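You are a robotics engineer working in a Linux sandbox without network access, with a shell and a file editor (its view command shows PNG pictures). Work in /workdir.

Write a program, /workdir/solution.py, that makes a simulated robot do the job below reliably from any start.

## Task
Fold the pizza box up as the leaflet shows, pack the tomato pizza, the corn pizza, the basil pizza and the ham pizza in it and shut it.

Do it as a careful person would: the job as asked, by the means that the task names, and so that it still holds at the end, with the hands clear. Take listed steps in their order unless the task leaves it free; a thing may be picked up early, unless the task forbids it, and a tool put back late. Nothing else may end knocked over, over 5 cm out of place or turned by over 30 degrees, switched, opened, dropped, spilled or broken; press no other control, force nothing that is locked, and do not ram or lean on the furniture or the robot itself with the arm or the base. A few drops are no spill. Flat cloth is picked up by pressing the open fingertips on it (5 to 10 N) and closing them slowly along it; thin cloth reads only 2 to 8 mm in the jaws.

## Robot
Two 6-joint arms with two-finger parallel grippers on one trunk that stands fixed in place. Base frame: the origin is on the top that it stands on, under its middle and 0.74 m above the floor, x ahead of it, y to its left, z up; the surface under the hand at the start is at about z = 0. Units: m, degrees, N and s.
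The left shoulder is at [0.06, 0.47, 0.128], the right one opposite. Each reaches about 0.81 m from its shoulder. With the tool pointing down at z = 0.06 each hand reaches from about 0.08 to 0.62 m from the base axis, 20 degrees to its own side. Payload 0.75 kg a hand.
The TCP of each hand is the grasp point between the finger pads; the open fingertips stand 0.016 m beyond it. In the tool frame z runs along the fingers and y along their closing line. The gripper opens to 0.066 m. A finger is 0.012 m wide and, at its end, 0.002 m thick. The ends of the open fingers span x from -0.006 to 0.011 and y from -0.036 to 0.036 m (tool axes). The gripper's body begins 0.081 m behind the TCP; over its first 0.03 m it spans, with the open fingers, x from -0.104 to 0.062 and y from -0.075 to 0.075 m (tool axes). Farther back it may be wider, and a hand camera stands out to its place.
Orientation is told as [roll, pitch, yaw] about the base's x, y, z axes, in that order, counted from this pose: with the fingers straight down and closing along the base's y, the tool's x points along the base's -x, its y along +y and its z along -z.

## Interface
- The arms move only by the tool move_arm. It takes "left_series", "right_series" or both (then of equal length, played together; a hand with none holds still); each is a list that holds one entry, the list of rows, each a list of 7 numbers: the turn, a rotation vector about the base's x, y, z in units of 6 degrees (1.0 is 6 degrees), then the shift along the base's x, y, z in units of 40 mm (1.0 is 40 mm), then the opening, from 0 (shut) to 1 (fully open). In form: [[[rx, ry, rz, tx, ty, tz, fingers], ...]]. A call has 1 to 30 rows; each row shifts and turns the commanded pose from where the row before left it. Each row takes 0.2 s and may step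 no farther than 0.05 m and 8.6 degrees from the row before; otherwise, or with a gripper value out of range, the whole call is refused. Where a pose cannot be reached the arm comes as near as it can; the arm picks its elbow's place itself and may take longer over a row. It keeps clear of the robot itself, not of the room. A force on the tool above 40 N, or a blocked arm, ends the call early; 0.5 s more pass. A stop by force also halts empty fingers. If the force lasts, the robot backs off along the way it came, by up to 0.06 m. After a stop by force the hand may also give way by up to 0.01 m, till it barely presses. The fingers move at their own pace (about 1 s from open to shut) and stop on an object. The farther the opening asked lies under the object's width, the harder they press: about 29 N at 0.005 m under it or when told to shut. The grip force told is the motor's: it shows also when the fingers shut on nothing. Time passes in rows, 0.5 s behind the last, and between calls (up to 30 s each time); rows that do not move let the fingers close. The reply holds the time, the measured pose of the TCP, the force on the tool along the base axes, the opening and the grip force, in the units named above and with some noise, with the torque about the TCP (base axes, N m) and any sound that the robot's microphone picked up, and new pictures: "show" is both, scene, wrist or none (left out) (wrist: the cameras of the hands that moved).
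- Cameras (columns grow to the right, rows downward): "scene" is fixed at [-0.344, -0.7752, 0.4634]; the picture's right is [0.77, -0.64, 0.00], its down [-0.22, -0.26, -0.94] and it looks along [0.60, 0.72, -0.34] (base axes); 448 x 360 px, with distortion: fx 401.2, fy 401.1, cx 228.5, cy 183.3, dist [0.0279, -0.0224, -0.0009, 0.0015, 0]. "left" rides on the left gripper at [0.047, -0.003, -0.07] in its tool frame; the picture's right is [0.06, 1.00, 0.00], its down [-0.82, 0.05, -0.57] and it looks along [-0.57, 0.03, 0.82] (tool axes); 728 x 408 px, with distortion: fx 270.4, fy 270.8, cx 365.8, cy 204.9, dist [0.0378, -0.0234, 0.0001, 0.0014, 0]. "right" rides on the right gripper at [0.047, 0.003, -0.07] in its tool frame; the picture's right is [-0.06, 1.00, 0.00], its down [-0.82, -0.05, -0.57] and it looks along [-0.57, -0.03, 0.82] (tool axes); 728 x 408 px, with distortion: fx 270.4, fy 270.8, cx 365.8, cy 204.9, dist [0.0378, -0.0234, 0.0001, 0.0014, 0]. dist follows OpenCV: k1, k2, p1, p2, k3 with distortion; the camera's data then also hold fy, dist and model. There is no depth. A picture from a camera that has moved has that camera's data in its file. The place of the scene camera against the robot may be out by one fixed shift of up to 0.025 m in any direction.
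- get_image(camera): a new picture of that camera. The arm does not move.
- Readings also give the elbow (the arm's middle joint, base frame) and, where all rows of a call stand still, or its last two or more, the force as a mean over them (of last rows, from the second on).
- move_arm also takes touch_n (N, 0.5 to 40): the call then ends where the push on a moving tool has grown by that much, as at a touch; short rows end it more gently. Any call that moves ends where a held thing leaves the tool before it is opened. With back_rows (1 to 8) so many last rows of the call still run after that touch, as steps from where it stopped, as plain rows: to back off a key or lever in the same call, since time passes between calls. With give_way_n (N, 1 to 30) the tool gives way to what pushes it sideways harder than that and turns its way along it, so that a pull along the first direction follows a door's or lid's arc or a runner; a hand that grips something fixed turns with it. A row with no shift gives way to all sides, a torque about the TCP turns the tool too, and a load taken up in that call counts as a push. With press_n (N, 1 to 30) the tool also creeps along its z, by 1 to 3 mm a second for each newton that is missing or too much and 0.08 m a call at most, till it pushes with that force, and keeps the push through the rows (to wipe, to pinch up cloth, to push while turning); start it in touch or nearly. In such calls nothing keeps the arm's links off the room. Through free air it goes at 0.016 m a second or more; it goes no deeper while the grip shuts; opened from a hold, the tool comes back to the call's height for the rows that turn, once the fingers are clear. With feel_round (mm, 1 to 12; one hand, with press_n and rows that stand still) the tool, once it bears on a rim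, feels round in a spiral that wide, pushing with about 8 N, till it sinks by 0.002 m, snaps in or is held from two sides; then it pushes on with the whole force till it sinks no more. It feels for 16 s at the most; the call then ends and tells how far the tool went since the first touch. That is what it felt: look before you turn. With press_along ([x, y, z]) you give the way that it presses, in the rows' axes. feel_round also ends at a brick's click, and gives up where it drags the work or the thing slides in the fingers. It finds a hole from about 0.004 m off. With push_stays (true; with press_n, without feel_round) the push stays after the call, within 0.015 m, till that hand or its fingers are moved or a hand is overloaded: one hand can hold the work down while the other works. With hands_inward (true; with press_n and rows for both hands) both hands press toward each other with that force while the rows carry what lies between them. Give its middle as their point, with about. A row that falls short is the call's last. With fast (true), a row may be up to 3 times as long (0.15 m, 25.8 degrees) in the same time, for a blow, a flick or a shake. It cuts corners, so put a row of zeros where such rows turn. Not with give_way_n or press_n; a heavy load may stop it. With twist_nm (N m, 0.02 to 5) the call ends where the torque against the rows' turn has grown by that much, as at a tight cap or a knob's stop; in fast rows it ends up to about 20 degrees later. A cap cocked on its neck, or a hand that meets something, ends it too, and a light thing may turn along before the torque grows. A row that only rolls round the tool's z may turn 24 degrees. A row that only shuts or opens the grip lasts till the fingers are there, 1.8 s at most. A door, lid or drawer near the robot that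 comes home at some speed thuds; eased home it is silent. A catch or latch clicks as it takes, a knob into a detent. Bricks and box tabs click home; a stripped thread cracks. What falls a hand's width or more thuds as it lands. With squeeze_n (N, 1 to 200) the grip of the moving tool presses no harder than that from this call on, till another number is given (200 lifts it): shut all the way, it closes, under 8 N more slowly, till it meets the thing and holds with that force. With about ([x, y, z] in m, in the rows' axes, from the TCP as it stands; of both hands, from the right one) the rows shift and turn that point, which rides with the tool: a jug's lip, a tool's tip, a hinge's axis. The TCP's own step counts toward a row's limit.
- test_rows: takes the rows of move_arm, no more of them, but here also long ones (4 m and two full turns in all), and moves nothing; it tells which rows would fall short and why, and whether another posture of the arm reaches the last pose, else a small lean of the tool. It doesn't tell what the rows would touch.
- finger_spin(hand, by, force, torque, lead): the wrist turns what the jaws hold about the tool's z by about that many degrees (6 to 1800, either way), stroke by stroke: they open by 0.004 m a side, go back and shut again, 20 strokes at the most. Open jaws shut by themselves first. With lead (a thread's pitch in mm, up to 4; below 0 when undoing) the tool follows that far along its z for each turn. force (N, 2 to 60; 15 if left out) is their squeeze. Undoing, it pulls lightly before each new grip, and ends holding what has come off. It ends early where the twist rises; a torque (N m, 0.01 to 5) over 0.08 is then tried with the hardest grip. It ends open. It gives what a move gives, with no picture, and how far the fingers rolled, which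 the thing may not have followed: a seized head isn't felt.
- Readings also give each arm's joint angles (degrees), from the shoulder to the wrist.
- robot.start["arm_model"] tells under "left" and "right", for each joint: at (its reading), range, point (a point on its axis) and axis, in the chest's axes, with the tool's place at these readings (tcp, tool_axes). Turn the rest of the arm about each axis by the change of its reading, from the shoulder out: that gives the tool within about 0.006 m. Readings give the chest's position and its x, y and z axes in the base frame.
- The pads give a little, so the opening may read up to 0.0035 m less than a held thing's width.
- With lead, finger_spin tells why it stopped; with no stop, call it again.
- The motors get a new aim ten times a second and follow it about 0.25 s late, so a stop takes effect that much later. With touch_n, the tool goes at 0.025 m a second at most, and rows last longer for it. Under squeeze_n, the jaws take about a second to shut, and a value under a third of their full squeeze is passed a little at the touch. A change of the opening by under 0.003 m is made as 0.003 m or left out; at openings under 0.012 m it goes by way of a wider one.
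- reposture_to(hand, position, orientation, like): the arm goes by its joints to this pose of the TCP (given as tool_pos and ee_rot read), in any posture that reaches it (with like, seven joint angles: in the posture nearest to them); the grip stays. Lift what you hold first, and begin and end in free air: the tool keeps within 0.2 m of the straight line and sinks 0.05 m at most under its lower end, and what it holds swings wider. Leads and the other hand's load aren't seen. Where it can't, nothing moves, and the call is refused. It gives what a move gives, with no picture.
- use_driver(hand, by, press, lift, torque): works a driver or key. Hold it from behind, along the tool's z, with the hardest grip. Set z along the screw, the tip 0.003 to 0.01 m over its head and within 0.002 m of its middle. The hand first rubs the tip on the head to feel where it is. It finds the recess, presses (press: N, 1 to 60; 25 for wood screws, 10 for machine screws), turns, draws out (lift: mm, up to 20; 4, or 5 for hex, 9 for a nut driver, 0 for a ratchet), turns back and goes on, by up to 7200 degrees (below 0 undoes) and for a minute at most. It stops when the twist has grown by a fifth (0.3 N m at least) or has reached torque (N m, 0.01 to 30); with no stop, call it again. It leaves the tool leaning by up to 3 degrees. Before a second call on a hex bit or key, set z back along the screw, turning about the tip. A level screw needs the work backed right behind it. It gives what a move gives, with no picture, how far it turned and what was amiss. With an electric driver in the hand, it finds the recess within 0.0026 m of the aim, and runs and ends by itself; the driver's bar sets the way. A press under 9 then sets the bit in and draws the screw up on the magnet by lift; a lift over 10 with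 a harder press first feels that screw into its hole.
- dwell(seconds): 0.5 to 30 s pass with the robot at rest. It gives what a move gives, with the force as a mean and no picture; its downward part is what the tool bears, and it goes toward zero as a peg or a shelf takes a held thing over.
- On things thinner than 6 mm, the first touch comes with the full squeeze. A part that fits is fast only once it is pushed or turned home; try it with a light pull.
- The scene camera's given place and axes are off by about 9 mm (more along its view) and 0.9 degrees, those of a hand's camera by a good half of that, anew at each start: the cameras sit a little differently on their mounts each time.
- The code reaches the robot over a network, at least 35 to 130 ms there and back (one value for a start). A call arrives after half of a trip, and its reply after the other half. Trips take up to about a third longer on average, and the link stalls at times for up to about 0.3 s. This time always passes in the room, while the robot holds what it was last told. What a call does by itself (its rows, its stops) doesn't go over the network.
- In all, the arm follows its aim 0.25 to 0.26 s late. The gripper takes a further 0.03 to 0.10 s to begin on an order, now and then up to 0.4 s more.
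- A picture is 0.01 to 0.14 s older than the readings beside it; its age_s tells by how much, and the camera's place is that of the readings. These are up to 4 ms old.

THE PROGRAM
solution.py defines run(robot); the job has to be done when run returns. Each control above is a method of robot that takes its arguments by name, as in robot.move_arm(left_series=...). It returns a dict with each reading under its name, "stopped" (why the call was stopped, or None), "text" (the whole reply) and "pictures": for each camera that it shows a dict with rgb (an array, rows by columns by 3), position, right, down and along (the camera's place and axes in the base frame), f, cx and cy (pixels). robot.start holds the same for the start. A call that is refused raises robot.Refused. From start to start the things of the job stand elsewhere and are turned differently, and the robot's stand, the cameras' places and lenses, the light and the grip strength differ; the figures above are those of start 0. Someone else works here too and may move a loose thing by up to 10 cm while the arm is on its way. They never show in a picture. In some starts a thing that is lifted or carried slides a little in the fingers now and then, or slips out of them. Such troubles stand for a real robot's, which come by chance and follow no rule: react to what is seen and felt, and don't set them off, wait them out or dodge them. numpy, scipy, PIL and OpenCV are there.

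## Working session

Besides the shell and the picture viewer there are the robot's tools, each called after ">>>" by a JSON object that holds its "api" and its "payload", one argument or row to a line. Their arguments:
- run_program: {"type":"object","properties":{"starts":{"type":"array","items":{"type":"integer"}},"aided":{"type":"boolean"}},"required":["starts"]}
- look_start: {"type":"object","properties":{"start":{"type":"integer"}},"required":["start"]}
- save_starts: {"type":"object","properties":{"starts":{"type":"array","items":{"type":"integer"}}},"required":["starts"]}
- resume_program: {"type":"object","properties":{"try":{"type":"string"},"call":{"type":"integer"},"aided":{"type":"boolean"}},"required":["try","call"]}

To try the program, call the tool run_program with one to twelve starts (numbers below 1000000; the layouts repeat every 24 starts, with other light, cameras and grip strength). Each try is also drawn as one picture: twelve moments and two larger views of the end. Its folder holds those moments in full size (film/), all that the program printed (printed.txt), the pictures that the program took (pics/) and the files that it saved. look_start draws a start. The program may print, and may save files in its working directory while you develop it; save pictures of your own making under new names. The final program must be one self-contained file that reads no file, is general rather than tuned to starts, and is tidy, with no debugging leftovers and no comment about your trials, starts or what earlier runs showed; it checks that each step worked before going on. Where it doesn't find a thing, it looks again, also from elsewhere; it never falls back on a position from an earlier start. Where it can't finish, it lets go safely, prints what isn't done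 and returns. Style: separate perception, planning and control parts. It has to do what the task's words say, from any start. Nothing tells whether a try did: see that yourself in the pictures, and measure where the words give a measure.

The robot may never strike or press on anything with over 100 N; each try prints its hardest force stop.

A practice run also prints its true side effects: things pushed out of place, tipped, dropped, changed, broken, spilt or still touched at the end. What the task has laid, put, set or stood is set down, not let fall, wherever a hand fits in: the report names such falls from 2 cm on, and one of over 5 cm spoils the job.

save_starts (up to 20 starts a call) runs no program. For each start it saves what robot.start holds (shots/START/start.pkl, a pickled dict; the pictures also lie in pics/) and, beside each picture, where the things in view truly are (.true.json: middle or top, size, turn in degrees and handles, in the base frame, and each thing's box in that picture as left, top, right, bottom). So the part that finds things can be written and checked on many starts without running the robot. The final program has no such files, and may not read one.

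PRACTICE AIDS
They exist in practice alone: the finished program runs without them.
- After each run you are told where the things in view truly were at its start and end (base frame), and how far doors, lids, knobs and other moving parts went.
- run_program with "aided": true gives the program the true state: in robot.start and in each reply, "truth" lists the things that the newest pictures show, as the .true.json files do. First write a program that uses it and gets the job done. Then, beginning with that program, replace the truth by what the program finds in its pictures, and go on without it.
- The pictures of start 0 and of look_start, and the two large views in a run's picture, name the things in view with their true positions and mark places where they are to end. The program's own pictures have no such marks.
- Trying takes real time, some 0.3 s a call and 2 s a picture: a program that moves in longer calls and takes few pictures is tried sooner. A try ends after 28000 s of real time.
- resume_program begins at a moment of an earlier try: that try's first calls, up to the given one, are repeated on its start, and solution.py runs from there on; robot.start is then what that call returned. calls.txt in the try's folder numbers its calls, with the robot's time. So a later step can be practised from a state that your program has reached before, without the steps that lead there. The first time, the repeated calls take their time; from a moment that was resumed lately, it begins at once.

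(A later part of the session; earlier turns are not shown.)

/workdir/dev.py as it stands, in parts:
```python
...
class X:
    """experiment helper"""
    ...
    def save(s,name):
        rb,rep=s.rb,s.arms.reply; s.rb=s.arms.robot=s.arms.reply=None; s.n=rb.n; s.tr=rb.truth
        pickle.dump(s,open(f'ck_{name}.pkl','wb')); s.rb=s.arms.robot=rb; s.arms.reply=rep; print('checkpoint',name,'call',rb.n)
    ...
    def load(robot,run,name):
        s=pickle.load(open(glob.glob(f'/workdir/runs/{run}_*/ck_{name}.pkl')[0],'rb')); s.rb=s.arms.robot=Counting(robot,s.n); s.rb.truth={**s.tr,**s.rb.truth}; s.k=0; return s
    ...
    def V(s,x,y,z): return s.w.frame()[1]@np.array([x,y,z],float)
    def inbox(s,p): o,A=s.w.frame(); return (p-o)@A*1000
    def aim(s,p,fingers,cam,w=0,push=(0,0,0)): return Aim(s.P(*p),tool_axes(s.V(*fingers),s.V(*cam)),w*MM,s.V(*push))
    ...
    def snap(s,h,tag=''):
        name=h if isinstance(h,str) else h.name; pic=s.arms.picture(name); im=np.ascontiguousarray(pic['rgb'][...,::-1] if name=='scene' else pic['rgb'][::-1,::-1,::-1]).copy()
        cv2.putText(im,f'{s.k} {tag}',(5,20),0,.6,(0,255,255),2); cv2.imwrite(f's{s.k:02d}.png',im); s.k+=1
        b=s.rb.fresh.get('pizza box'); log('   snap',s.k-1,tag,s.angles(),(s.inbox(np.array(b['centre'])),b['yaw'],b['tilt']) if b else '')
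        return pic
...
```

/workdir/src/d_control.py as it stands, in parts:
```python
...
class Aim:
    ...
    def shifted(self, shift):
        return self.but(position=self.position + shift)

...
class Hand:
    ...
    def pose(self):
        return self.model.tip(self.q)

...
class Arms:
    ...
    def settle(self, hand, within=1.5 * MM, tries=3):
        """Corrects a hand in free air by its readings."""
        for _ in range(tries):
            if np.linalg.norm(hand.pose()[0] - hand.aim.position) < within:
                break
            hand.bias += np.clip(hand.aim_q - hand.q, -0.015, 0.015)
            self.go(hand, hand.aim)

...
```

View /workdir/tmp/a.png

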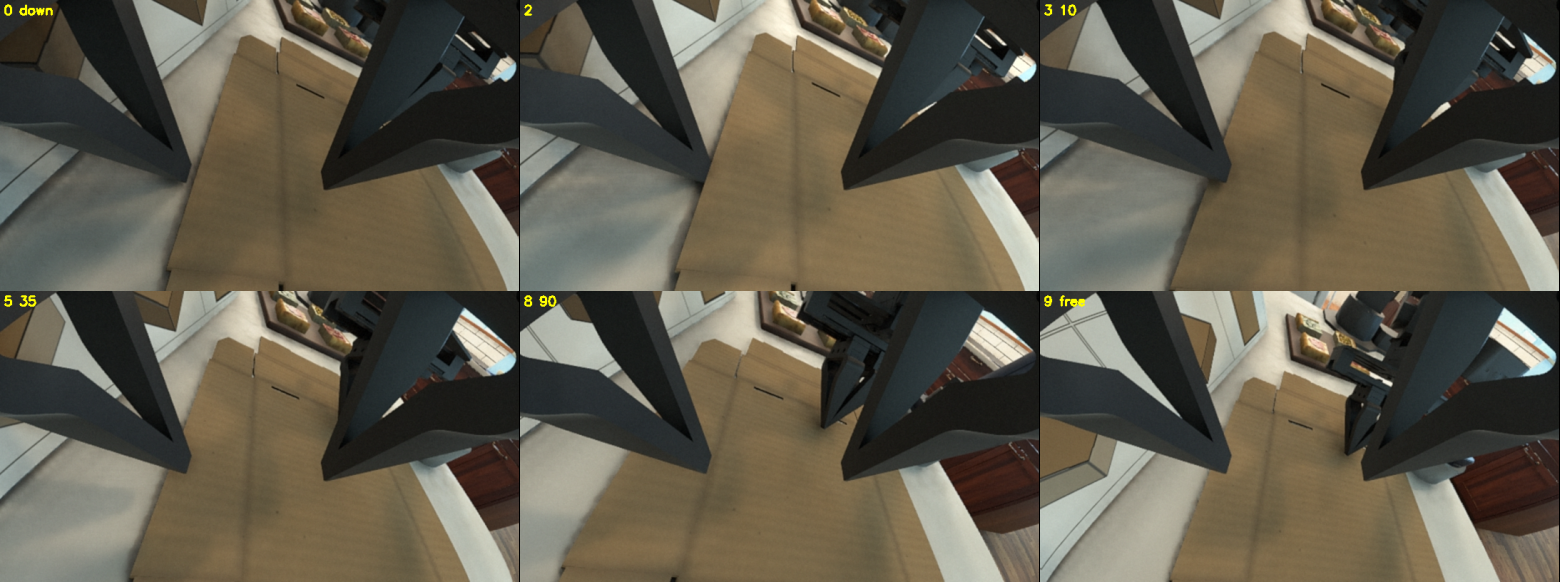

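```bash
cd /workdir; ls; ls runs; cat src/a_geometry.py src/d_control.py
```

```text
__pycache__
dev.py
lib0.py
main.py
mont.py
pics
runs
shots
solution.py
src
start0
tmp
vis0.py
002_start1
004_start0
005_start0
005_start15
006_start14
006_start3
006_start4
006_start9
007_start21
007_start4
008_start19
009_start19
009_start8
010_start4
011_start4
import cv2
import numpy as np
from scipy.optimize import least_squares

MM = 0.001
UP = np.array([0.0, 0.0, 1.0])


# =============================================================== geometry and arm model

def unit(v):
    v = np.asarray(v, float)
    return v / np.linalg.norm(v, axis=-1, keepdims=True)


def rot(vec):
    """Rotation matrix of a rotation vector."""
    return cv2.Rodrigues(np.asarray(vec, float))[0]


def rotvec(mat):
    """Rotation vector of a rotation matrix, exact for small angles too."""
    v = np.array([mat[2, 1] - mat[1, 2], mat[0, 2] - mat[2, 0], mat[1, 0] - mat[0, 1]]) / 2
    sine, cosine = np.linalg.norm(v), (np.trace(mat) - 1) / 2
    if sine < 1e-6:
        return v if cosine > 0 else cv2.Rodrigues(mat)[0].ravel()
    return v * np.arctan2(sine, cosine) / sine


def turn(axis, degrees):
    return rot(unit(axis) * np.radians(degrees))


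def nearest_rotation(mat):
    u, _, vt = np.linalg.svd(np.asarray(mat, float))
    return u @ vt


def from_rpy(rpy):
    """Tool axes (as columns) of a roll, pitch, yaw reading."""
    return (turn(UP, rpy[2]) @ turn([0, 1, 0], rpy[1]) @ turn([1, 0, 0], rpy[0])
            @ np.diag([-1.0, 1.0, -1.0]))


def to_rpy(axes):
    m = axes @ np.diag([-1.0, 1.0, -1.0])
    return np.degrees([np.arctan2(m[2, 1], m[2, 2]), -np.arcsin(m[2, 0]), np.arctan2(m[1, 0], m[0, 0])])


def tool_axes(fingers, camera_side):
    """Tool axes with the fingers along one direction and the camera toward another."""
    z = unit(fingers)
    x = unit(np.asarray(camera_side, float) - z * np.dot(camera_side, z))
    return np.column_stack([x, np.cross(z, x), z])


class Unfinished(Exception):
    """A step that cannot be completed."""


class ArmModel:
    """Kinematics of one arm, with the corrections that the pictures have shown."""

    JOINTS = [0, 1, 3, 4, 5, 6]
    TIP = np.array([4.0, 0.0, 14.0]) * MM       # middle of the fingertips from the TCP, tool axes
    LINK_MASS = np.array([0.8, 0.32, 0.41, 0.11, 0.65])

    def __init__(self, model, chest):
        self.zero = np.radians(model["at"])[self.JOINTS]
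        self.limits = np.radians(model["range"])[self.JOINTS]
        self.points = np.array(model["point"])[self.JOINTS] + chest
        self.axes = unit(np.array(model["axis"])[self.JOINTS])
        self.tcp = np.array(model["tcp"]) + chest
        self.tcp_axes = nearest_rotation(np.array(model["tool_axes"]).T)
        self.shoulder = self.points[1]
        self.correction = np.zeros(12)          # joint offsets, tip shift, tip turn

    def chain(self, q):
        """TCP, tool axes, joint axes and joint points as the motors would read them."""
        m, t, axes, points = np.eye(3), np.zeros(3), [], []
        for axis, point, angle in zip(self.axes, self.points, q - self.zero):
            axes.append(m @ axis)
            points.append(m @ point + t)
            step = rot(axis * angle)
            t = t + m @ (point - step @ point)
            m = m @ step
        return m @ self.tcp + t, m @ self.tcp_axes, np.array(axes), np.array(points)

    def solve(self, position, axes, q):
        """Joint angles near q for a TCP pose, and whether they reach it."""
        q = np.array(q, float)
        for _ in range(40):
            p, m, ax, pt = self.chain(q)
            miss = np.r_[position - p, 0.2 * rotvec(axes @ m.T)]
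            if np.abs(miss).max() < 1e-5:
                return q, True
            jac = np.r_[np.cross(ax, p - pt).T, 0.2 * ax.T]
            step = np.linalg.solve(jac.T @ jac + 1e-6 * np.eye(6), jac.T @ miss)
            step *= min(1.0, 0.4 / np.abs(step).max())
            q = np.clip(q + step, self.limits[:, 0] + 0.04, self.limits[:, 1] - 0.04)
        return q, False

    def tip(self, q, correction=None):
        """True pose of the fingertips' middle at the joint readings q."""
        c = self.correction if correction is None else correction
        p, m, _, _ = self.chain(q + c[:6])
        return p + m @ (self.TIP + c[6:9]), m @ rot(c[9:])

    def reach(self, position, axes, q):
        """Joint readings at which the fingertips truly have this pose."""
        c = self.correction
        m = axes @ rot(-c[9:])
        q, ok = self.solve(position - m @ (self.TIP + c[6:9]), m, q + c[:6])
        return q - c[:6], ok

    def weight_torque(self, q):
        p, m, ax, pt = self.chain(q)
        centres = np.vstack([(pt[1:4] + pt[2:5]) / 2, pt[5], p - 0.11 * m[:, 2] - 0.01 * m[:, 0]])
        torque = np.zeros(6)
        for j in range(1, 6):
            lever = self.LINK_MASS[j - 1:] @ (centres[j - 1:] - pt[j])
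            torque[j] = np.cross(lever, -9.81 * UP) @ ax[j]
        return torque

    def force_torque(self, q, force):
        """Joint torques that make the fingertips push with this force."""
        p, m, ax, pt = self.chain(q)
        return np.cross(ax, p + m @ self.TIP - pt) @ force


# =============================================================== control

class Aim:
    """A place for the fingertips: pose, opening in metres and the force to push with."""

    def __init__(self, position, axes, opening, push=(0, 0, 0)):
        self.position = np.array(position, float)
        self.axes = axes
        self.opening = opening
        self.push = np.array(push, float)

    def but(self, **changes):
        return Aim(**{**vars(self), **changes})

    def shifted(self, shift):
        return self.but(position=self.position + shift)

    def toward(self, other, share):
        mix = lambda a, b: a + (b - a) * share
        return Aim(mix(self.position, other.position), rot(rotvec(other.axes @ self.axes.T) * share) @ self.axes,
                   mix(self.opening, other.opening), mix(self.push, other.push))


class Hand:
    """One arm: its readings, its commanded pose, and the feed-forward for its soft joints."""

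    FULL = 0.066
    PLAY = np.radians([0.37, 0.6, 0.5, 0.13, 0.13, 0.28])       # lag that friction causes
    SAG = np.radians([0.0, 0.16, 0.14, 2.5, 0.7, 0.0])          # per N m of the arm's weight
    STIFFNESS = np.array([100.0, 265.0, 227.0, 20.0, 37.0, 10.4])

    def __init__(self, name, start):
        self.name = name
        self.model = ArmModel(start["arm_model"][name], np.array(start["chest position"]))
        self.mount = None
        self.bias = np.zeros(6)
        self.lean = np.zeros(6)
        self.read(start)
        self.commanded = self.model.chain(self.q)[:2]
        self.accept_pose()

    def read(self, reply):
        get = lambda key: np.array(reply[f"{self.name}_{key}"], float)
        coarse = np.radians(get("joint angles"))[ArmModel.JOINTS]
        self.q, ok = self.model.solve(get("tool_pos"), from_rpy(get("ee_rot")), coarse)
        if not ok or np.abs(self.q - coarse).max() > 0.01:
            self.q = coarse
        self.opening = float(get("gripper_width"))
        self.force = get("wrist_force")

    def pose(self):
        return self.model.tip(self.q)

    def accept_pose(self):
        """Takes the place where the hand stands as its aim."""
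        self.aim = Aim(*self.pose(), self.opening)
        self.aim_q = self.q.copy()

    def rows(self, aims):
        """Rows of move_arm for a series of close aims; advances the commanded pose."""
        rows, q, lean, (position, axes) = [], self.aim_q, self.lean, self.commanded
        for aim in aims:
            new_q, ok = self.model.reach(aim.position, aim.axes, q)
            if not ok:
                raise Unfinished(f"the {self.name} hand cannot reach {aim.position.round(3)}")
            lean = np.clip(lean + (new_q - q) / np.radians(0.15), -1, 1)
            q = new_q
            ahead = (self.PLAY * lean - self.SAG * self.model.weight_torque(q) + self.bias
                     + self.model.force_torque(q, aim.push) / self.STIFFNESS)
            p, m, _, _ = self.model.chain(q + ahead)
            spin, shift = np.degrees(rotvec(m @ axes.T)), p - position
            spin *= min(1.0, 8.5 / (np.linalg.norm(spin) + 1e-9))
            shift *= min(1.0, 0.049 / (np.linalg.norm(shift) + 1e-9))
            position, axes = position + shift, rot(np.radians(spin)) @ axes
            rows.append([*map(float, spin / 6), *map(float, shift / 0.04),
                         float(np.clip(aim.opening / self.FULL, 0, 1))])
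        return rows, (aims[-1], q, lean, (position, axes))

    def commit(self, state):
        self.aim, self.aim_q, self.lean, self.commanded = state


def spaced(start, aims, step, degrees):
    """The way through the aims, cut into rows no longer than step and degrees."""
    series = []
    for aim in aims:
        far = max(np.linalg.norm(aim.position - start.position) / step,
                  np.degrees(np.linalg.norm(rotvec(aim.axes @ start.axes.T))) / degrees,
                  abs(aim.opening - start.opening) / 0.015,
                  np.linalg.norm(aim.push - start.push) / 3)
        count = max(1, int(np.ceil(far - 1e-6)))
        series += [start.toward(aim, (k + 1) / count) for k in range(count)]
        start = aim
    return series


class Arms:
    """Moves the hands and takes their pictures."""

    def __init__(self, robot):
        self.robot = robot
        self.hands = {name: Hand(name, robot.start) for name in ("left", "right")}
        self.reply = robot.start

    def note(self, reply):
        self.reply = reply
        for hand in self.hands.values():
            hand.read(reply)

    def restart(self, hand, position, axes):
        """Sends a hand to a TCP pose in free air, which makes its commanded pose known."""
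        self.note(self.robot.reposture_to(hand=hand.name, position=[float(v) for v in position],
                                          orientation=[float(v) for v in to_rpy(axes)]))
        hand.commanded = (np.array(position, float), axes)
        hand.accept_pose()

    def move(self, ways, step=0.03, degrees=6.5, **options):
        """Takes each hand of {hand: [aims]} through its aims, the hands together."""
        series = {hand: spaced(hand.aim, aims, step, degrees) for hand, aims in ways.items()}
        count = max(map(len, series.values()))
        for first in range(0, count, 30):
            rows, states = {}, {}
            for hand, aims in series.items():
                aims = (aims + aims[-1:] * count)[first:min(first + 30, count)]
                part, states[hand] = hand.rows(aims)
                rows[f"{hand.name}_series"] = [part]
            self.note(self.robot.move_arm(**rows, **options))
            for hand, state in states.items():
                hand.commit(state)
            if self.reply["stopped"]:
                raise Unfinished(self.reply["stopped"])

    def go(self, hand, *aims, **options):
        self.move({hand: list(aims)}, **options)

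    def settle(self, hand, within=1.5 * MM, tries=3):
        """Corrects a hand in free air by its readings."""
        for _ in range(tries):
            if np.linalg.norm(hand.pose()[0] - hand.aim.position) < within:
                break
            hand.bias += np.clip(hand.aim_q - hand.q, -0.015, 0.015)
            self.go(hand, hand.aim)

    def picture(self, name):
        return self.robot.get_image(camera=name)["pictures"][name]
```

```bash
cd /workdir; cat src/b_perception.py dev.py mont.py solution.py
```

```text
# =============================================================== perception

class View:
    """A picture with the lens and the pose of its camera (axes: right, down, along as columns)."""

    def __init__(self, picture):
        self.rgb = np.asarray(picture["rgb"])
        self.position = np.array(picture["position"], float)
        self.axes = nearest_rotation(np.column_stack([picture[k] for k in ("right", "down", "along")]))
        self.focal = np.array([picture["f"], picture.get("fy", picture["f"])], float)
        self.centre = np.array([picture["cx"], picture["cy"]], float)
        self.dist = np.array(picture.get("dist", np.zeros(5)), float)
        self.soft = cv2.GaussianBlur(self.rgb.astype(np.float32), (0, 0), 0.7)

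    def at(self, position, axes):
        view = object.__new__(View)
        vars(view).update(vars(self), position=position, axes=axes)
        return view

    def nudged(self, change):
        """The view turned by change[:3] about its own place and shifted by change[3:]."""
        return self.at(self.position + change[3:], rot(change[:3]) @ self.axes)

    def project(self, points):
        local = (points - self.position) @ self.axes
        depth = np.maximum(local[..., 2], 1e-3)
        x, y = local[..., 0] / depth, local[..., 1] / depth
        k1, k2, p1, p2, k3 = self.dist
        r2 = np.minimum(x * x + y * y, 3.0)
        gain = 1 + r2 * (k1 + r2 * (k2 + r2 * k3))
        u = x * gain + 2 * p1 * x * y + p2 * (r2 + 2 * x * x)
        v = y * gain + p1 * (r2 + 2 * y * y) + 2 * p2 * x * y
        pixels = np.stack([u, v], -1) * self.focal + self.centre
        return np.where(((r2 < 3.0) & (depth > 5e-3))[..., None], pixels, -1e4)

    def sample(self, pixels, image=None):
        pixels = pixels.astype(np.float32)
        return cv2.remap(self.soft if image is None else image, pixels[..., 0], pixels[..., 1],
                         cv2.INTER_LINEAR, borderValue=(np.nan,) * 3)

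    def across(self, points, along, outward):
        """Pixels of edge points, and the unit normals of their edges in the picture."""
        pixels = self.project(points)
        tangent = self.project(points + 0.2 * MM * along) - pixels
        normal = tangent[:, ::-1] * [-1, 1] / (np.linalg.norm(tangent, axis=1, keepdims=True) + 1e-12)
        side = ((self.project(points + 0.2 * MM * outward) - pixels) * normal).sum(1)
        return pixels, normal * np.where(side < 0, -1, 1)[:, None]


def peak_offsets(strength, offsets):
    """Sub-pixel place and height of the highest peak in each row."""
    strength = np.clip(np.nan_to_num(strength), 0, None)
    near = np.abs(offsets[None] - offsets[strength.argmax(1)][:, None]) <= 1.5
    weight = near * strength ** 2
    return (weight * offsets).sum(1) / (weight.sum(1) + 1e-12), strength.max(1)


# Outline of a finger as its own camera sees it: from the tip's middle, tool axes, fingers shut.
FINGER_EDGE = np.array([[12.53, 16.77, -38], [4.93, 0.1, 0.4], [-4.93, -0.25, -0.4], [-19.04, 3.67, -38]]) * MM


def fit_mount(shots):
    """Pose of a hand's camera from the fingertips, out of [(view in tip axes, opening)]."""
    points, along = [], []
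    for k, (first, last, count) in enumerate(((0.3, 0.95, 14), (0.25, 0.75, 6), (0.05, 0.7, 14))):
        edge = FINGER_EDGE[k + 1] - FINGER_EDGE[k]
        points += [FINGER_EDGE[k] + share * edge for share in np.linspace(first, last, count)]
        along += [unit(edge)] * count
    points, along, change = np.array(points), np.array(along), np.zeros(6)
    outward = np.array([[1, 0, 1]] * 14 + [[0, -1, 0]] * 6 + [[0, -1, 0]] * 14, float)
    for reach in (35, 25, 15, 8, 4, 3, 3):
        found = []
        for view, opening in shots:
            for side in (1, -1):
                flip = np.array([1, side, 1])
                edge = (points + [0, opening / 2, 0]) * flip
                pixels, normal = view.nudged(change).across(edge, along * flip, outward * flip)
                offsets = np.arange(-reach, reach + 0.1, 0.25)
                red = view.sample(pixels[:, None] + normal[:, None] * offsets[:, None])[..., 0]
                shift, height = peak_offsets((red[:, 4:] - red[:, :-4]) * (red[:, :-4] < 110), offsets[2:-2])
                keep = height > 6
                found.append((view, edge[keep], (pixels + normal * shift[:, None])[keep], normal[keep]))

        def misses(x):
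            return np.concatenate([((v.nudged(x).project(p) - t) * n).sum(1) for v, p, t, n in found]
                                  + [x / np.array([20, 20, 20, 12, 12, 12]) / MM])
        change = least_squares(misses, change, loss="soft_l1", f_scale=0.5, x_scale=MM).x
    view = shots[0][0].nudged(change)
    return (view.position, view.axes), np.mean(np.abs(misses(change)[:-6]) < 0.8)


# Half of the flat blank's outline in the box's frame (x across, y toward the lid).
BLANK = np.array([(0, -198), (31, -198), (32, -201), (63, -201), (64, -198), (81, -198), (84, -148.5),
                  (89.5, -149), (124.5, -149), (134.5, -129), (134.5, -88), (136.5, -88), (136.5, 88),
                  (134.5, 88), (134.5, 125), (125, 144.5), (89.5, 144.5), (82, 146), (96, 152), (110, 166),
                  (123.7, 192), (123.7, 292), (82.5, 308), (82.5, 315), (77.5, 315), (65.5, 356.5),
                  (0, 356.5)]) * MM


def box_frame(state):
    """Origin and axes of the box: x away from the robot's mast, y toward the lid, z up."""
    x, y, heading = state
    toward_lid = np.array([np.cos(heading), np.sin(heading), 0.0])
    across = np.cross(toward_lid, UP)
    return np.array([x, y, 0.0]), np.column_stack([across * np.sign(across[0]), toward_lid, UP])


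def brownness(rgb):
    return (rgb[..., 0] - rgb[..., 2]) / (rgb.sum(-1) + 12)


def flat_edges(view, frame, reach, keep=None):
    points, outward = [], []
    for a, b in zip(BLANK[:-1], BLANK[1:]):
        length = np.linalg.norm(b - a)
        for s in np.arange(3 * MM, length - 2 * MM, 4 * MM) if length > 12 * MM else ():
            d = (b - a) / length
            for side in (1, -1):
                points.append([*((a + d * s) * [side, 1]), 0])
                outward.append([d[1] * side, -d[0], 0])
    points, outward = np.array(points), np.array(outward)
    if keep is not None:
        k = keep(points); points, outward = points[k], outward[k]
    points, outward = points @ frame[1].T + frame[0], outward @ frame[1].T
    points[:, 2] = np.where(((view.position - points) * outward).sum(1) > 0, 0, 3 * MM)
    pixels, normal = view.across(points, np.cross(outward, UP), outward)
    offsets = np.arange(-reach - 4, reach + 4.1, 0.5)
    rgb = view.sample(pixels[:, None] + normal[:, None] * offsets[:, None])
    brown, light = brownness(rgb), rgb.mean(-1)
    good = (brown[:, :-12] > 0.11) & (brown[:, 12:] < 0.08) & (light[:, 12:] > 85) & (light[:, :-12] > 60)
    shift, height = peak_offsets((brown[:, 4:-8] - brown[:, 8:-4]) * good, offsets[6:-6])
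    ok = height > 0.03
    return points[ok], (pixels + normal * shift[:, None])[ok], normal[ok]


class World:
    """Kalman filter over both arms' corrections and the box's place."""

    ARM_DOUBT = np.r_[np.radians([1.0, 0.6, 0.6, 3.0, 1.5, 1.5]), [0.7 * MM] * 3, np.radians([0.4] * 3)]
    VIEW_DOUBT = np.r_[np.radians([0.15] * 3), [0.6 * MM] * 3]

    def __init__(self, hands):
        self.models = {name: hand.model for name, hand in hands.items()}
        self.slots = {"left": slice(0, 12), "right": slice(12, 24)}
        self.state = np.zeros(27)
        self.doubt = np.diag(np.r_[self.ARM_DOUBT, self.ARM_DOUBT, 0, 0, 0] ** 2)

    def frame(self):
        return box_frame(self.state[24:])

    def loosen(self, shift, degrees):
        """The box may have moved by this much."""
        self.doubt[24:, 24:] += np.diag([shift, shift, np.radians(degrees)]) ** 2

    def camera(self, hand, state):
        """Pose of a hand's camera, carried along as if the box stood at the present estimate."""
        position, axes = hand.model.tip(hand.q, state[self.slots[hand.name]])
        position, axes = position + axes @ hand.mount[0], axes @ hand.mount[1]
        back = rot(UP * (self.state[26] - state[26]))
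        return back @ (position - [*state[24:26], 0]) + [*self.state[24:26], 0], back @ axes

    def view(self, hand, picture):
        return View(picture).at(*self.camera(hand, self.state))

    def observe(self, hand, picture, edges=flat_edges, reaches=(20, 10, 5, 3, 3)):
        view = self.view(hand, picture)
        link = np.zeros((6, 27))
        for k in range(27):
            position, axes = self.camera(hand, self.state + 1e-5 * np.eye(27)[k])
            link[:, k] = np.r_[rotvec(axes @ view.axes.T), position - view.position] / 1e-5
        prior = np.linalg.inv(link @ self.doubt @ link.T + np.diag(self.VIEW_DOUBT ** 2))
        change = np.zeros(6)
        for reach in reaches:
            points, target, normal = edges(view.nudged(change), self.frame(), reach)
            if len(points) < 12:
                return 0, 0
            for k in range(5):
                misses = lambda x: ((view.nudged(x).project(points) - target) * normal).sum(1)
                miss = misses(change)
                jac = np.column_stack([(misses(change + 1e-5 * e) - miss) / 1e-5 for e in np.eye(6)])
                weight = 0.7 / (1 + (miss / (reach if k < 2 else max(0.5, reach / 8))) ** 2)
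                seen = jac.T @ (jac * weight[:, None])
                change = change - np.linalg.solve(seen + prior, jac.T @ (weight * miss) + prior @ change)
        gain = self.doubt @ link.T @ prior
        self.state = self.state + gain @ change
        self.doubt = self.doubt - gain @ (np.linalg.inv(prior) - np.linalg.inv(prior + seen)) @ gain.T
        for name, model in self.models.items():
            model.correction = self.state[self.slots[name]].copy()
        return int((np.abs(miss) < 1).sum()), len(miss)
"""development harness (not part of the solution)"""
import pickle,glob,os,sys,time
for _f in sorted(glob.glob('/workdir/src/*.py')): exec(compile(open(_f).read(),_f,'exec'))
np.set_printoptions(suppress=True,linewidth=200,precision=1)
LOG=None
def log(*a):
    global LOG
    LOG=LOG or open('log.txt','a',buffering=1); print(*a,file=LOG)
class Counting:
    def __init__(s,robot,n=0): s.r=robot; s.n=n; s.start=robot.start; s.Refused=robot.Refused; s.truth={}; s.see(robot.start)
    def see(s,r):
        if r.get('pictures'):
            s.fresh={t['name'].replace('pizza box ',''):t for t in r.get('truth') or []}; s.truth.update(s.fresh)
    def __getattr__(s,k):
        def f(**kw):
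            r=getattr(s.r,k)(**kw); s.n+=1; s.see(r)
            odd=[l for l in r['text'].split('\n') if not l.startswith(('left_','right_','time','chest','left joints','right joints','taken'))]
            if odd: log('  [call %d]'%s.n,' | '.join(odd)[:300])
            return r
        return f
class X:
    """experiment helper"""
    def __init__(s,robot):
        s.rb=Counting(robot); s.arms=Arms(s.rb); s.w=World(s.arms.hands); s.k=0
    def save(s,name):
        rb,rep=s.rb,s.arms.reply; s.rb=s.arms.robot=s.arms.reply=None; s.n=rb.n; s.tr=rb.truth
        pickle.dump(s,open(f'ck_{name}.pkl','wb')); s.rb=s.arms.robot=rb; s.arms.reply=rep; print('checkpoint',name,'call',rb.n)
    @staticmethod
    def load(robot,run,name):
        s=pickle.load(open(glob.glob(f'/workdir/runs/{run}_*/ck_{name}.pkl')[0],'rb')); s.rb=s.arms.robot=Counting(robot,s.n); s.rb.truth={**s.tr,**s.rb.truth}; s.k=0; return s
    def P(s,x,y,z): o,A=s.w.frame(); return o+A@np.array([x,y,z])*MM
    def V(s,x,y,z): return s.w.frame()[1]@np.array([x,y,z],float)
    def inbox(s,p): o,A=s.w.frame(); return (p-o)@A*1000
    def aim(s,p,fingers,cam,w=0,push=(0,0,0)): return Aim(s.P(*p),tool_axes(s.V(*fingers),s.V(*cam)),w*MM,s.V(*push))
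    def rep(s,h,tag=''):
        p,R=h.pose(); A=s.w.frame()[1]
        log(tag,'call',s.rb.n,'F' if h is s.F else 'L','tip',s.inbox(p),'err',(p-h.aim.position)@A*1000,np.degrees(rotvec(R@h.aim.axes.T))@A,'w',round(h.opening*1000,1),'force',h.force@A)
    def angles(s,T=None): return {k:round(t['now']) for k,t in (T or s.rb.fresh).items() if 'now' in t and abs(t['now'])>.6}
    def snap(s,h,tag=''):
        name=h if isinstance(h,str) else h.name; pic=s.arms.picture(name); im=np.ascontiguousarray(pic['rgb'][...,::-1] if name=='scene' else pic['rgb'][::-1,::-1,::-1]).copy()
        cv2.putText(im,f'{s.k} {tag}',(5,20),0,.6,(0,255,255),2); cv2.imwrite(f's{s.k:02d}.png',im); s.k+=1
        b=s.rb.fresh.get('pizza box'); log('   snap',s.k-1,tag,s.angles(),(s.inbox(np.array(b['centre'])),b['yaw'],b['tilt']) if b else '')
        return pic
    def truthbox(s):
        b=s.rb.truth['pizza box']; s.w.state[24:]=[*b['centre'][:2],np.radians(b['yaw']+90)]
    def look(s,h,**k):
        r=s.w.observe(h,s.snap(h,'look'),**k); h.aim=h.aim.but(position=h.model.tip(h.aim_q)[0],axes=h.model.tip(h.aim_q)[1]); log('   look',h.name,r,s.w.state[24:26]*1000,np.degrees(s.w.state[26])-90); return r
    def setup(s):
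        s.truthbox(); s.w.loosen(.002,.6); m=np.sign(np.sin(s.w.state[26])); H=s.arms.hands
        s.L,s.F=(H['left'],H['right']) if m>0 else (H['right'],H['left'])
        for h in (s.L,s.F):
            sg=1 if h.name=='left' else -1; R=from_rpy([0,20,-65*sg]); s.arms.restart(h,[0.2,0.26*sg,0.2],R); shots=[]
            for w in (.033,.066):
                s.arms.go(h,h.aim.but(opening=w)); s.arms.go(h,h.aim); pic=s.arms.picture(h.name); v=View(pic); p,R=h.pose()
                shots.append((v.at((v.position-p)@R,R.T@v.axes) if not shots else v.at(shots[0][0].position,shots[0][0].axes),h.opening))
            h.mount,q=fit_mount(shots); log('mount',h.mount[0]*1000,q)
        for h,sg in ((s.L,1),(s.F,-1)):
            home=h.aim
            for k,(p,f,c) in enumerate((((0,130,170),(0,.25,-1),(0,1,0)),((-10,100,120),(.1,0,-1),(-1,1,0)),((10,100,110),(-.2,0,-1),(1,.6,0)))):
                s.arms.go(h,s.aim((p[0],p[1]*sg,p[2]),(f[0],f[1]*sg,f[2]),(c[0],c[1]*sg,0),66)); s.look(h,reaches=(30,20,10,5,3,3) if k==0 else (15,8,4,3)); s.rep(h)
            s.arms.go(h,home)
        log(np.degrees(s.w.state[[0,1,2,3,4,5,12,13,14,15,16,17]]))
import sys,glob,cv2,numpy as np
run=sorted(glob.glob('/workdir/runs/%s*/'%(sys.argv[1] if sys.argv[1]!='-' else '')))[-1]
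fs=sorted(glob.glob(run+'s[0-9]*.png'))
if len(sys.argv)>2 and sys.argv[2]!='-': fs=[run+'s%02d.png'%int(k) for k in sys.argv[2].split(',')]
n=int(sys.argv[3]) if len(sys.argv)>3 else 3; W=1560//n; H=W*408//728
ims=[]
for f in fs:
    a=cv2.imread(f); k=min(W/a.shape[1],H/a.shape[0]); a=cv2.resize(a,None,fx=k,fy=k,interpolation=cv2.INTER_AREA); b=np.zeros((H,W,3),np.uint8); b[:a.shape[0],:a.shape[1]]=a[:H,:W]; ims.append(b)
while len(ims)%n: ims.append(ims[0]*0)
if ims: cv2.imwrite('/workdir/tmp/a.png',np.vstack([np.hstack(ims[i:i+n]) for i in range(0,len(ims),n)]))
print(run); print(open(run+'log.txt').read()[-9000:])
import sys; sys.path.insert(0,'/workdir')
from dev import *
def run(robot):
    x=X.load(robot,'010','cal'); A=x.arms; F,L=x.F,x.L
    A.go(F,x.aim((-20,-60,30),(0,.6,-1),(0,-1,0),0)); x.rep(F)
    A.go(F,x.aim((-20,-60,5.5),(0,.6,-1),(0,-1,0),0),step=.01); x.rep(F)
    A.go(F,F.aim.but(push=[0,0,-4])); x.rep(F)
    f=unit([-.45,-.1,-1]); a=x.aim((0,0,0),f,(0,1,0),66); side=a.axes[:,1]*np.sign(a.axes[:,1]@x.V(1,0,0))*.033
    at=lambda p,push=(0,0,0): a.but(position=x.P(*p)-side,push=x.V(*push))
    def rep(t=''): x.rep(L,t+str(x.inbox(L.pose()[0]+side)))
    A.go(L,at((142,50,40))); rep(); A.settle(L); rep()
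    A.go(L,at((142,50,1.5)),step=.01); rep()
    A.go(L,at((142,50,1.5),(0,0,3))); rep(); x.snap(L,'down'); x.save('down')
    A.go(L,at((134,50,1.5),(-1,0,3)),step=.004); rep(); x.snap(L)
    A.go(L,at((134,50,1.5),(-3,0,3)),step=.004); rep(); x.snap(L)
    for ang in (10,20,35,50,70,90):
        r=np.radians(ang); A.go(L,at((86.5+47*np.cos(r),50,1.5+47*np.sin(r)),(-2*(ang<30),0,0)),step=.004); rep(); x.snap(L,str(ang))
    A.go(L,at((120,50,50)),at((120,50,90))); x.snap(L,'free')
```

```bash
cd /workdir; python3 mont.py 011 - 3; ls start0/pics runs/011_start4
```

```text
/workdir/runs/011_start4/
 call 29 F tip [-20.7 -61.1  31.7] err [-0.7 -1.1  1.7] [-0.4  0.1 -0.1] w 0.0 force [-1.4 -2.5  0.6]
 call 30 F tip [-21.5 -59.1   7. ] err [-1.5  0.9  1.5] [ 0.2 -0.1  0. ] w 0.0 force [0.8 0.1 1.2]
 call 31 F tip [-21.5 -59.    6.8] err [-1.5  1.   1.3] [ 0.2 -0.2  0.2] w 0.0 force [0.6 0.9 6.9]
[141.7  51.1  39.7] call 32 L tip [111.6  51.1  53.2] err [-0.3  1.1 -0.3] [-0.1  0.   0.6] w 66.0 force [-1.9  1.9 -0.2]
[141.7  51.1  39.7] call 32 L tip [111.6  51.1  53.2] err [-0.3  1.1 -0.3] [-0.1  0.   0.6] w 66.0 force [-1.9  1.9 -0.2]
[142.8  48.    5.8] call 33 L tip [112.7  48.   19.3] err [ 0.8 -2.   4.3] [-0.6 -0.1  0.6] w 66.0 force [-2.4  0.7  4.7]
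[140.7  48.3   4.2] call 34 L tip [110.6  48.3  17.7] err [-1.3 -1.7  2.7] [-0.5  0.5  0.3] w 66.0 force [ 0.7 -0.8  0.2]
   snap 0 down {} (array([-1.2,  1.8,  2. ]), -3.0, 0)
[135.4  49.2   4.1] call 36 L tip [105.3  49.2  17.7] err [ 1.4 -0.8  2.6] [-0.5  0.4  0.4] w 66.0 force [ 6.2  0.2 -1.2]
   snap 1  {} (array([-2.2,  1.7,  2. ]), -2.0, 0)
[133.8  49.7   4.1] call 38 L tip [103.7  49.7  17.6] err [-0.2 -0.3  2.6] [-0.5  0.5  0.6] w 66.0 force [ 6.8  0.  -0.6]
   snap 2  {'right side': 1} (array([-3.3,  2.7,  2. ]), -2.0, 0)
[124.1  47.    8.8] call 40 L tip [94.  47.  22.4] err [-8.7 -3.  -0.8] [-0.   1.6 -0. ] w 66.0 force [ 0.9 -0.4 -0.9]
   snap 3 10 {} (array([-5.3,  2.6,  2. ]), -1.0, 0)
[122.8  47.7  16.7] call 42 L tip [92.7 47.7 30.2] err [-7.8 -2.3 -0.9] [-0.1  1.7 -0.1] w 66.0 force [-0.6 -0.1 -0.7]
   snap 4 20 {} (array([-5.3,  2.6,  2. ]), -1.0, 0)
[122.6  48.4  27.4] call 44 L tip [92.5 48.4 40.9] err [-2.4 -1.6 -1.1] [-0.1  0.9 -0. ] w 66.0 force [ 2.3 -0.6 -0.1]
   snap 5 35 {} (array([-5.3,  2.6,  2. ]), -1.0, 0)
[114.2  48.8  36.9] call 46 L tip [84.1 48.8 50.5] err [-2.5 -1.2 -0.6] [ 0.   0.7 -0.2] w 66.0 force [ 1.6 -2.1 -1.6]
   snap 6 50 {} (array([-5.3,  2.6,  2. ]), -1.0, 0)
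[101.2  49.3  45.2] call 48 L tip [71.1 49.3 58.8] err [-1.4 -0.7 -0.4] [-0.2  0.5  0.2] w 66.0 force [ 2.5 -2.  -0.2]
   snap 7 70 {} (array([-5.3,  2.6,  2. ]), -1.0, 0)
[84.9 49.4 48.3] call 50 L tip [54.8 49.4 61.8] err [-1.6 -0.6 -0.2] [-0.1  0.5  0.2] w 66.0 force [ 1.7 -2.8 -0.3]
   snap 8 90 {} (array([-5.3,  2.6,  2. ]), -1.0, 0)
   snap 9 free {} (array([-5.3,  2.6,  2. ]), -1.0, 0)

runs/011_start4:
calls.txt
ck_down.pkl
film
film.png
log.txt
pics
printed.txt
s00.png
s01.png
s02.png
s03.png
s04.png
s05.png
s06.png
s07.png
s08.png
s09.png
solution.py

start0/pics:
000_left.json
000_left.png
000_right.json
000_right.png
000_scene.json
000_scene.png
```

View /workdir/start0/pics/000_scene.png

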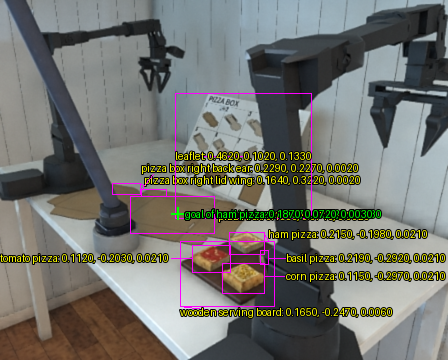

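View /workdir/tmp/a.png

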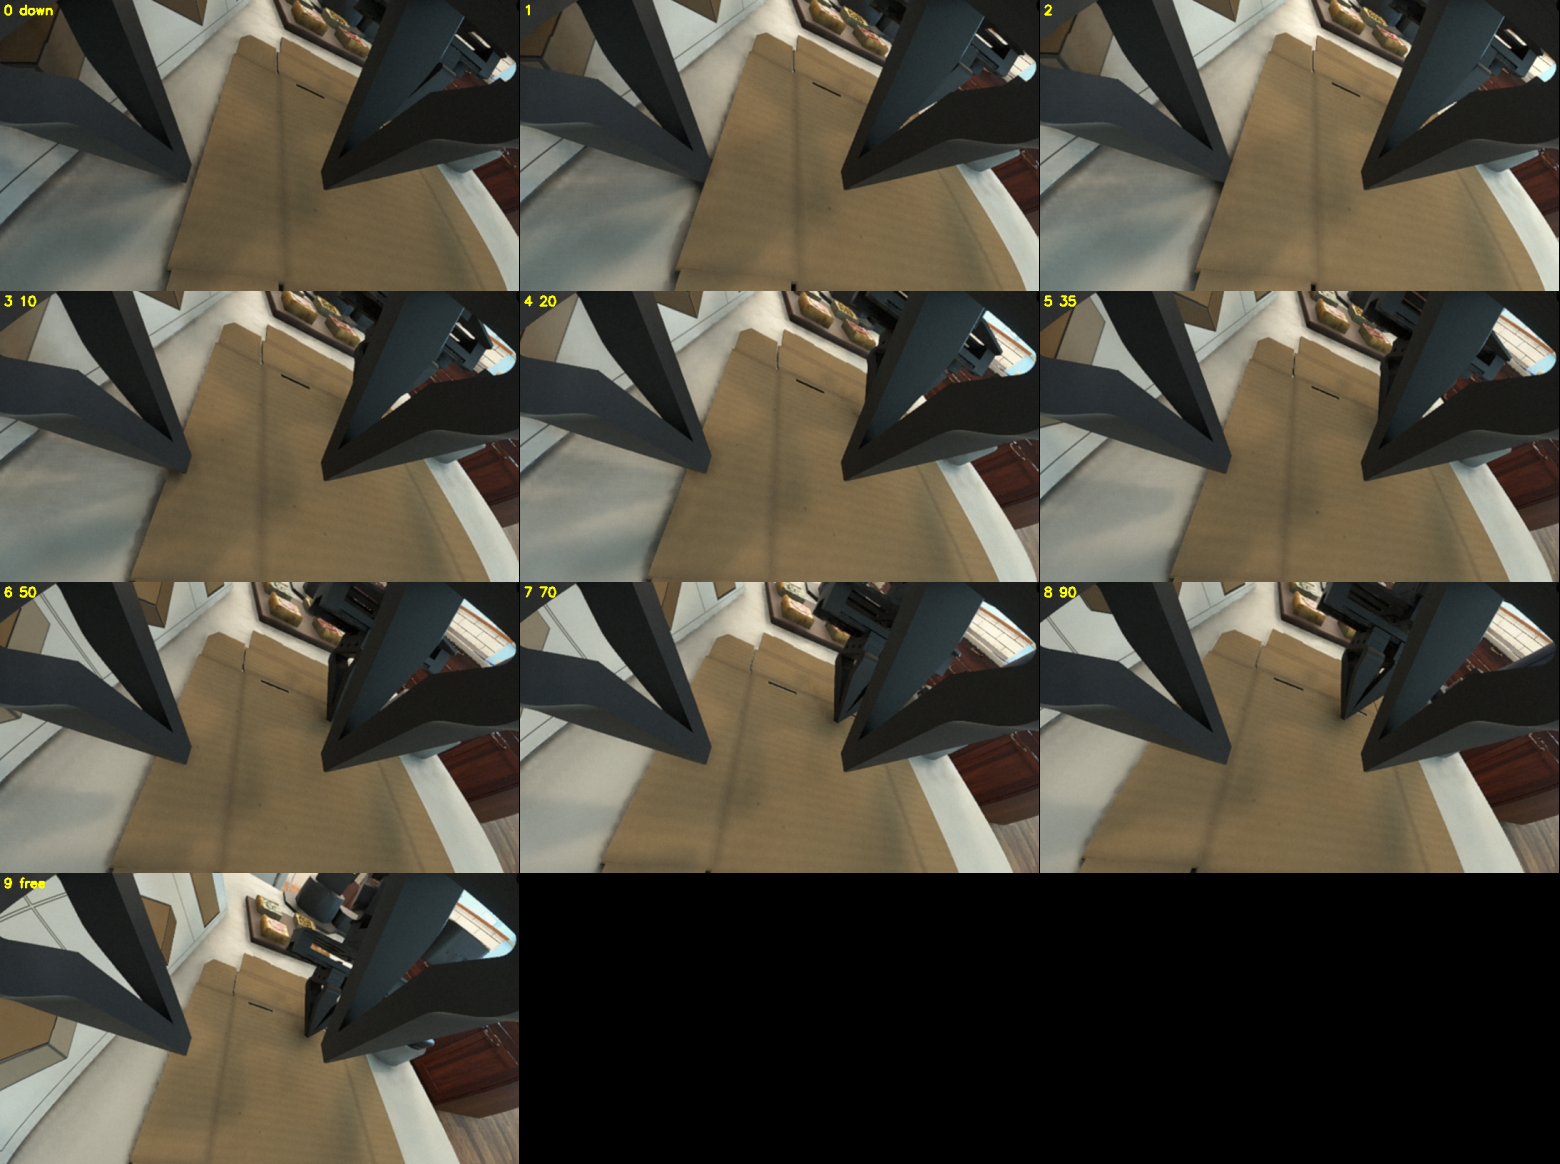

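```bash
cd /workdir; cat > solution.py <<'E'
import sys; sys.path.insert(0,'/workdir')
from dev import *
def run(robot):
    x=X.load(robot,'010','cal'); A=x.arms; F,L=x.F,x.L
    def at(p,roll,w,cmd=None,push=(0,0,0)):
        r=np.radians(roll); a=x.aim(p,(np.sin(r),0,-np.cos(r)),(0,1,0),w if cmd is None else cmd,push)
        return a.shifted(x.V(np.cos(r),0,np.sin(r))*w/2*MM)
    def rep(t=''):
        p,R=L.pose(); s=R[:,1]*np.sign(R[:,1]@x.V(1,0,0))*L.opening/2
        x.rep(L,t+str(x.inbox(p-s))+str(x.inbox(p+s)))
    A.go(L,at((75,20,40),-2.6,66)); A.settle(L); rep()
    A.go(L,at((75,20,5),-2.6,66),step=.01); rep()
    A.go(L,at((75,20,5),-2.6,66,push=(0,0,-4))); rep(); x.snap(L,'down'); x.save('down')
    A.go(L,at((75,20,5),-2.6,66,cmd=58,push=(0,0,-4)),squeeze_n=5); rep(); x.snap(L,'sq')
    for roll in (2,6,12,20,30):
        A.go(L,at((75,20,5),roll,L.opening*1000,cmd=L.opening*1000-5,push=(0,0,-4)),degrees=2,squeeze_n=5); rep(); x.snap(L,str(roll))
    A.go(L,L.aim.but(opening=.066)); rep(); x.snap(L,'open')
    A.go(L,L.aim.but(push=[0,0,0]).shifted(UP*.05)); x.snap(L,'free')
E
```

```text
(no output)
```

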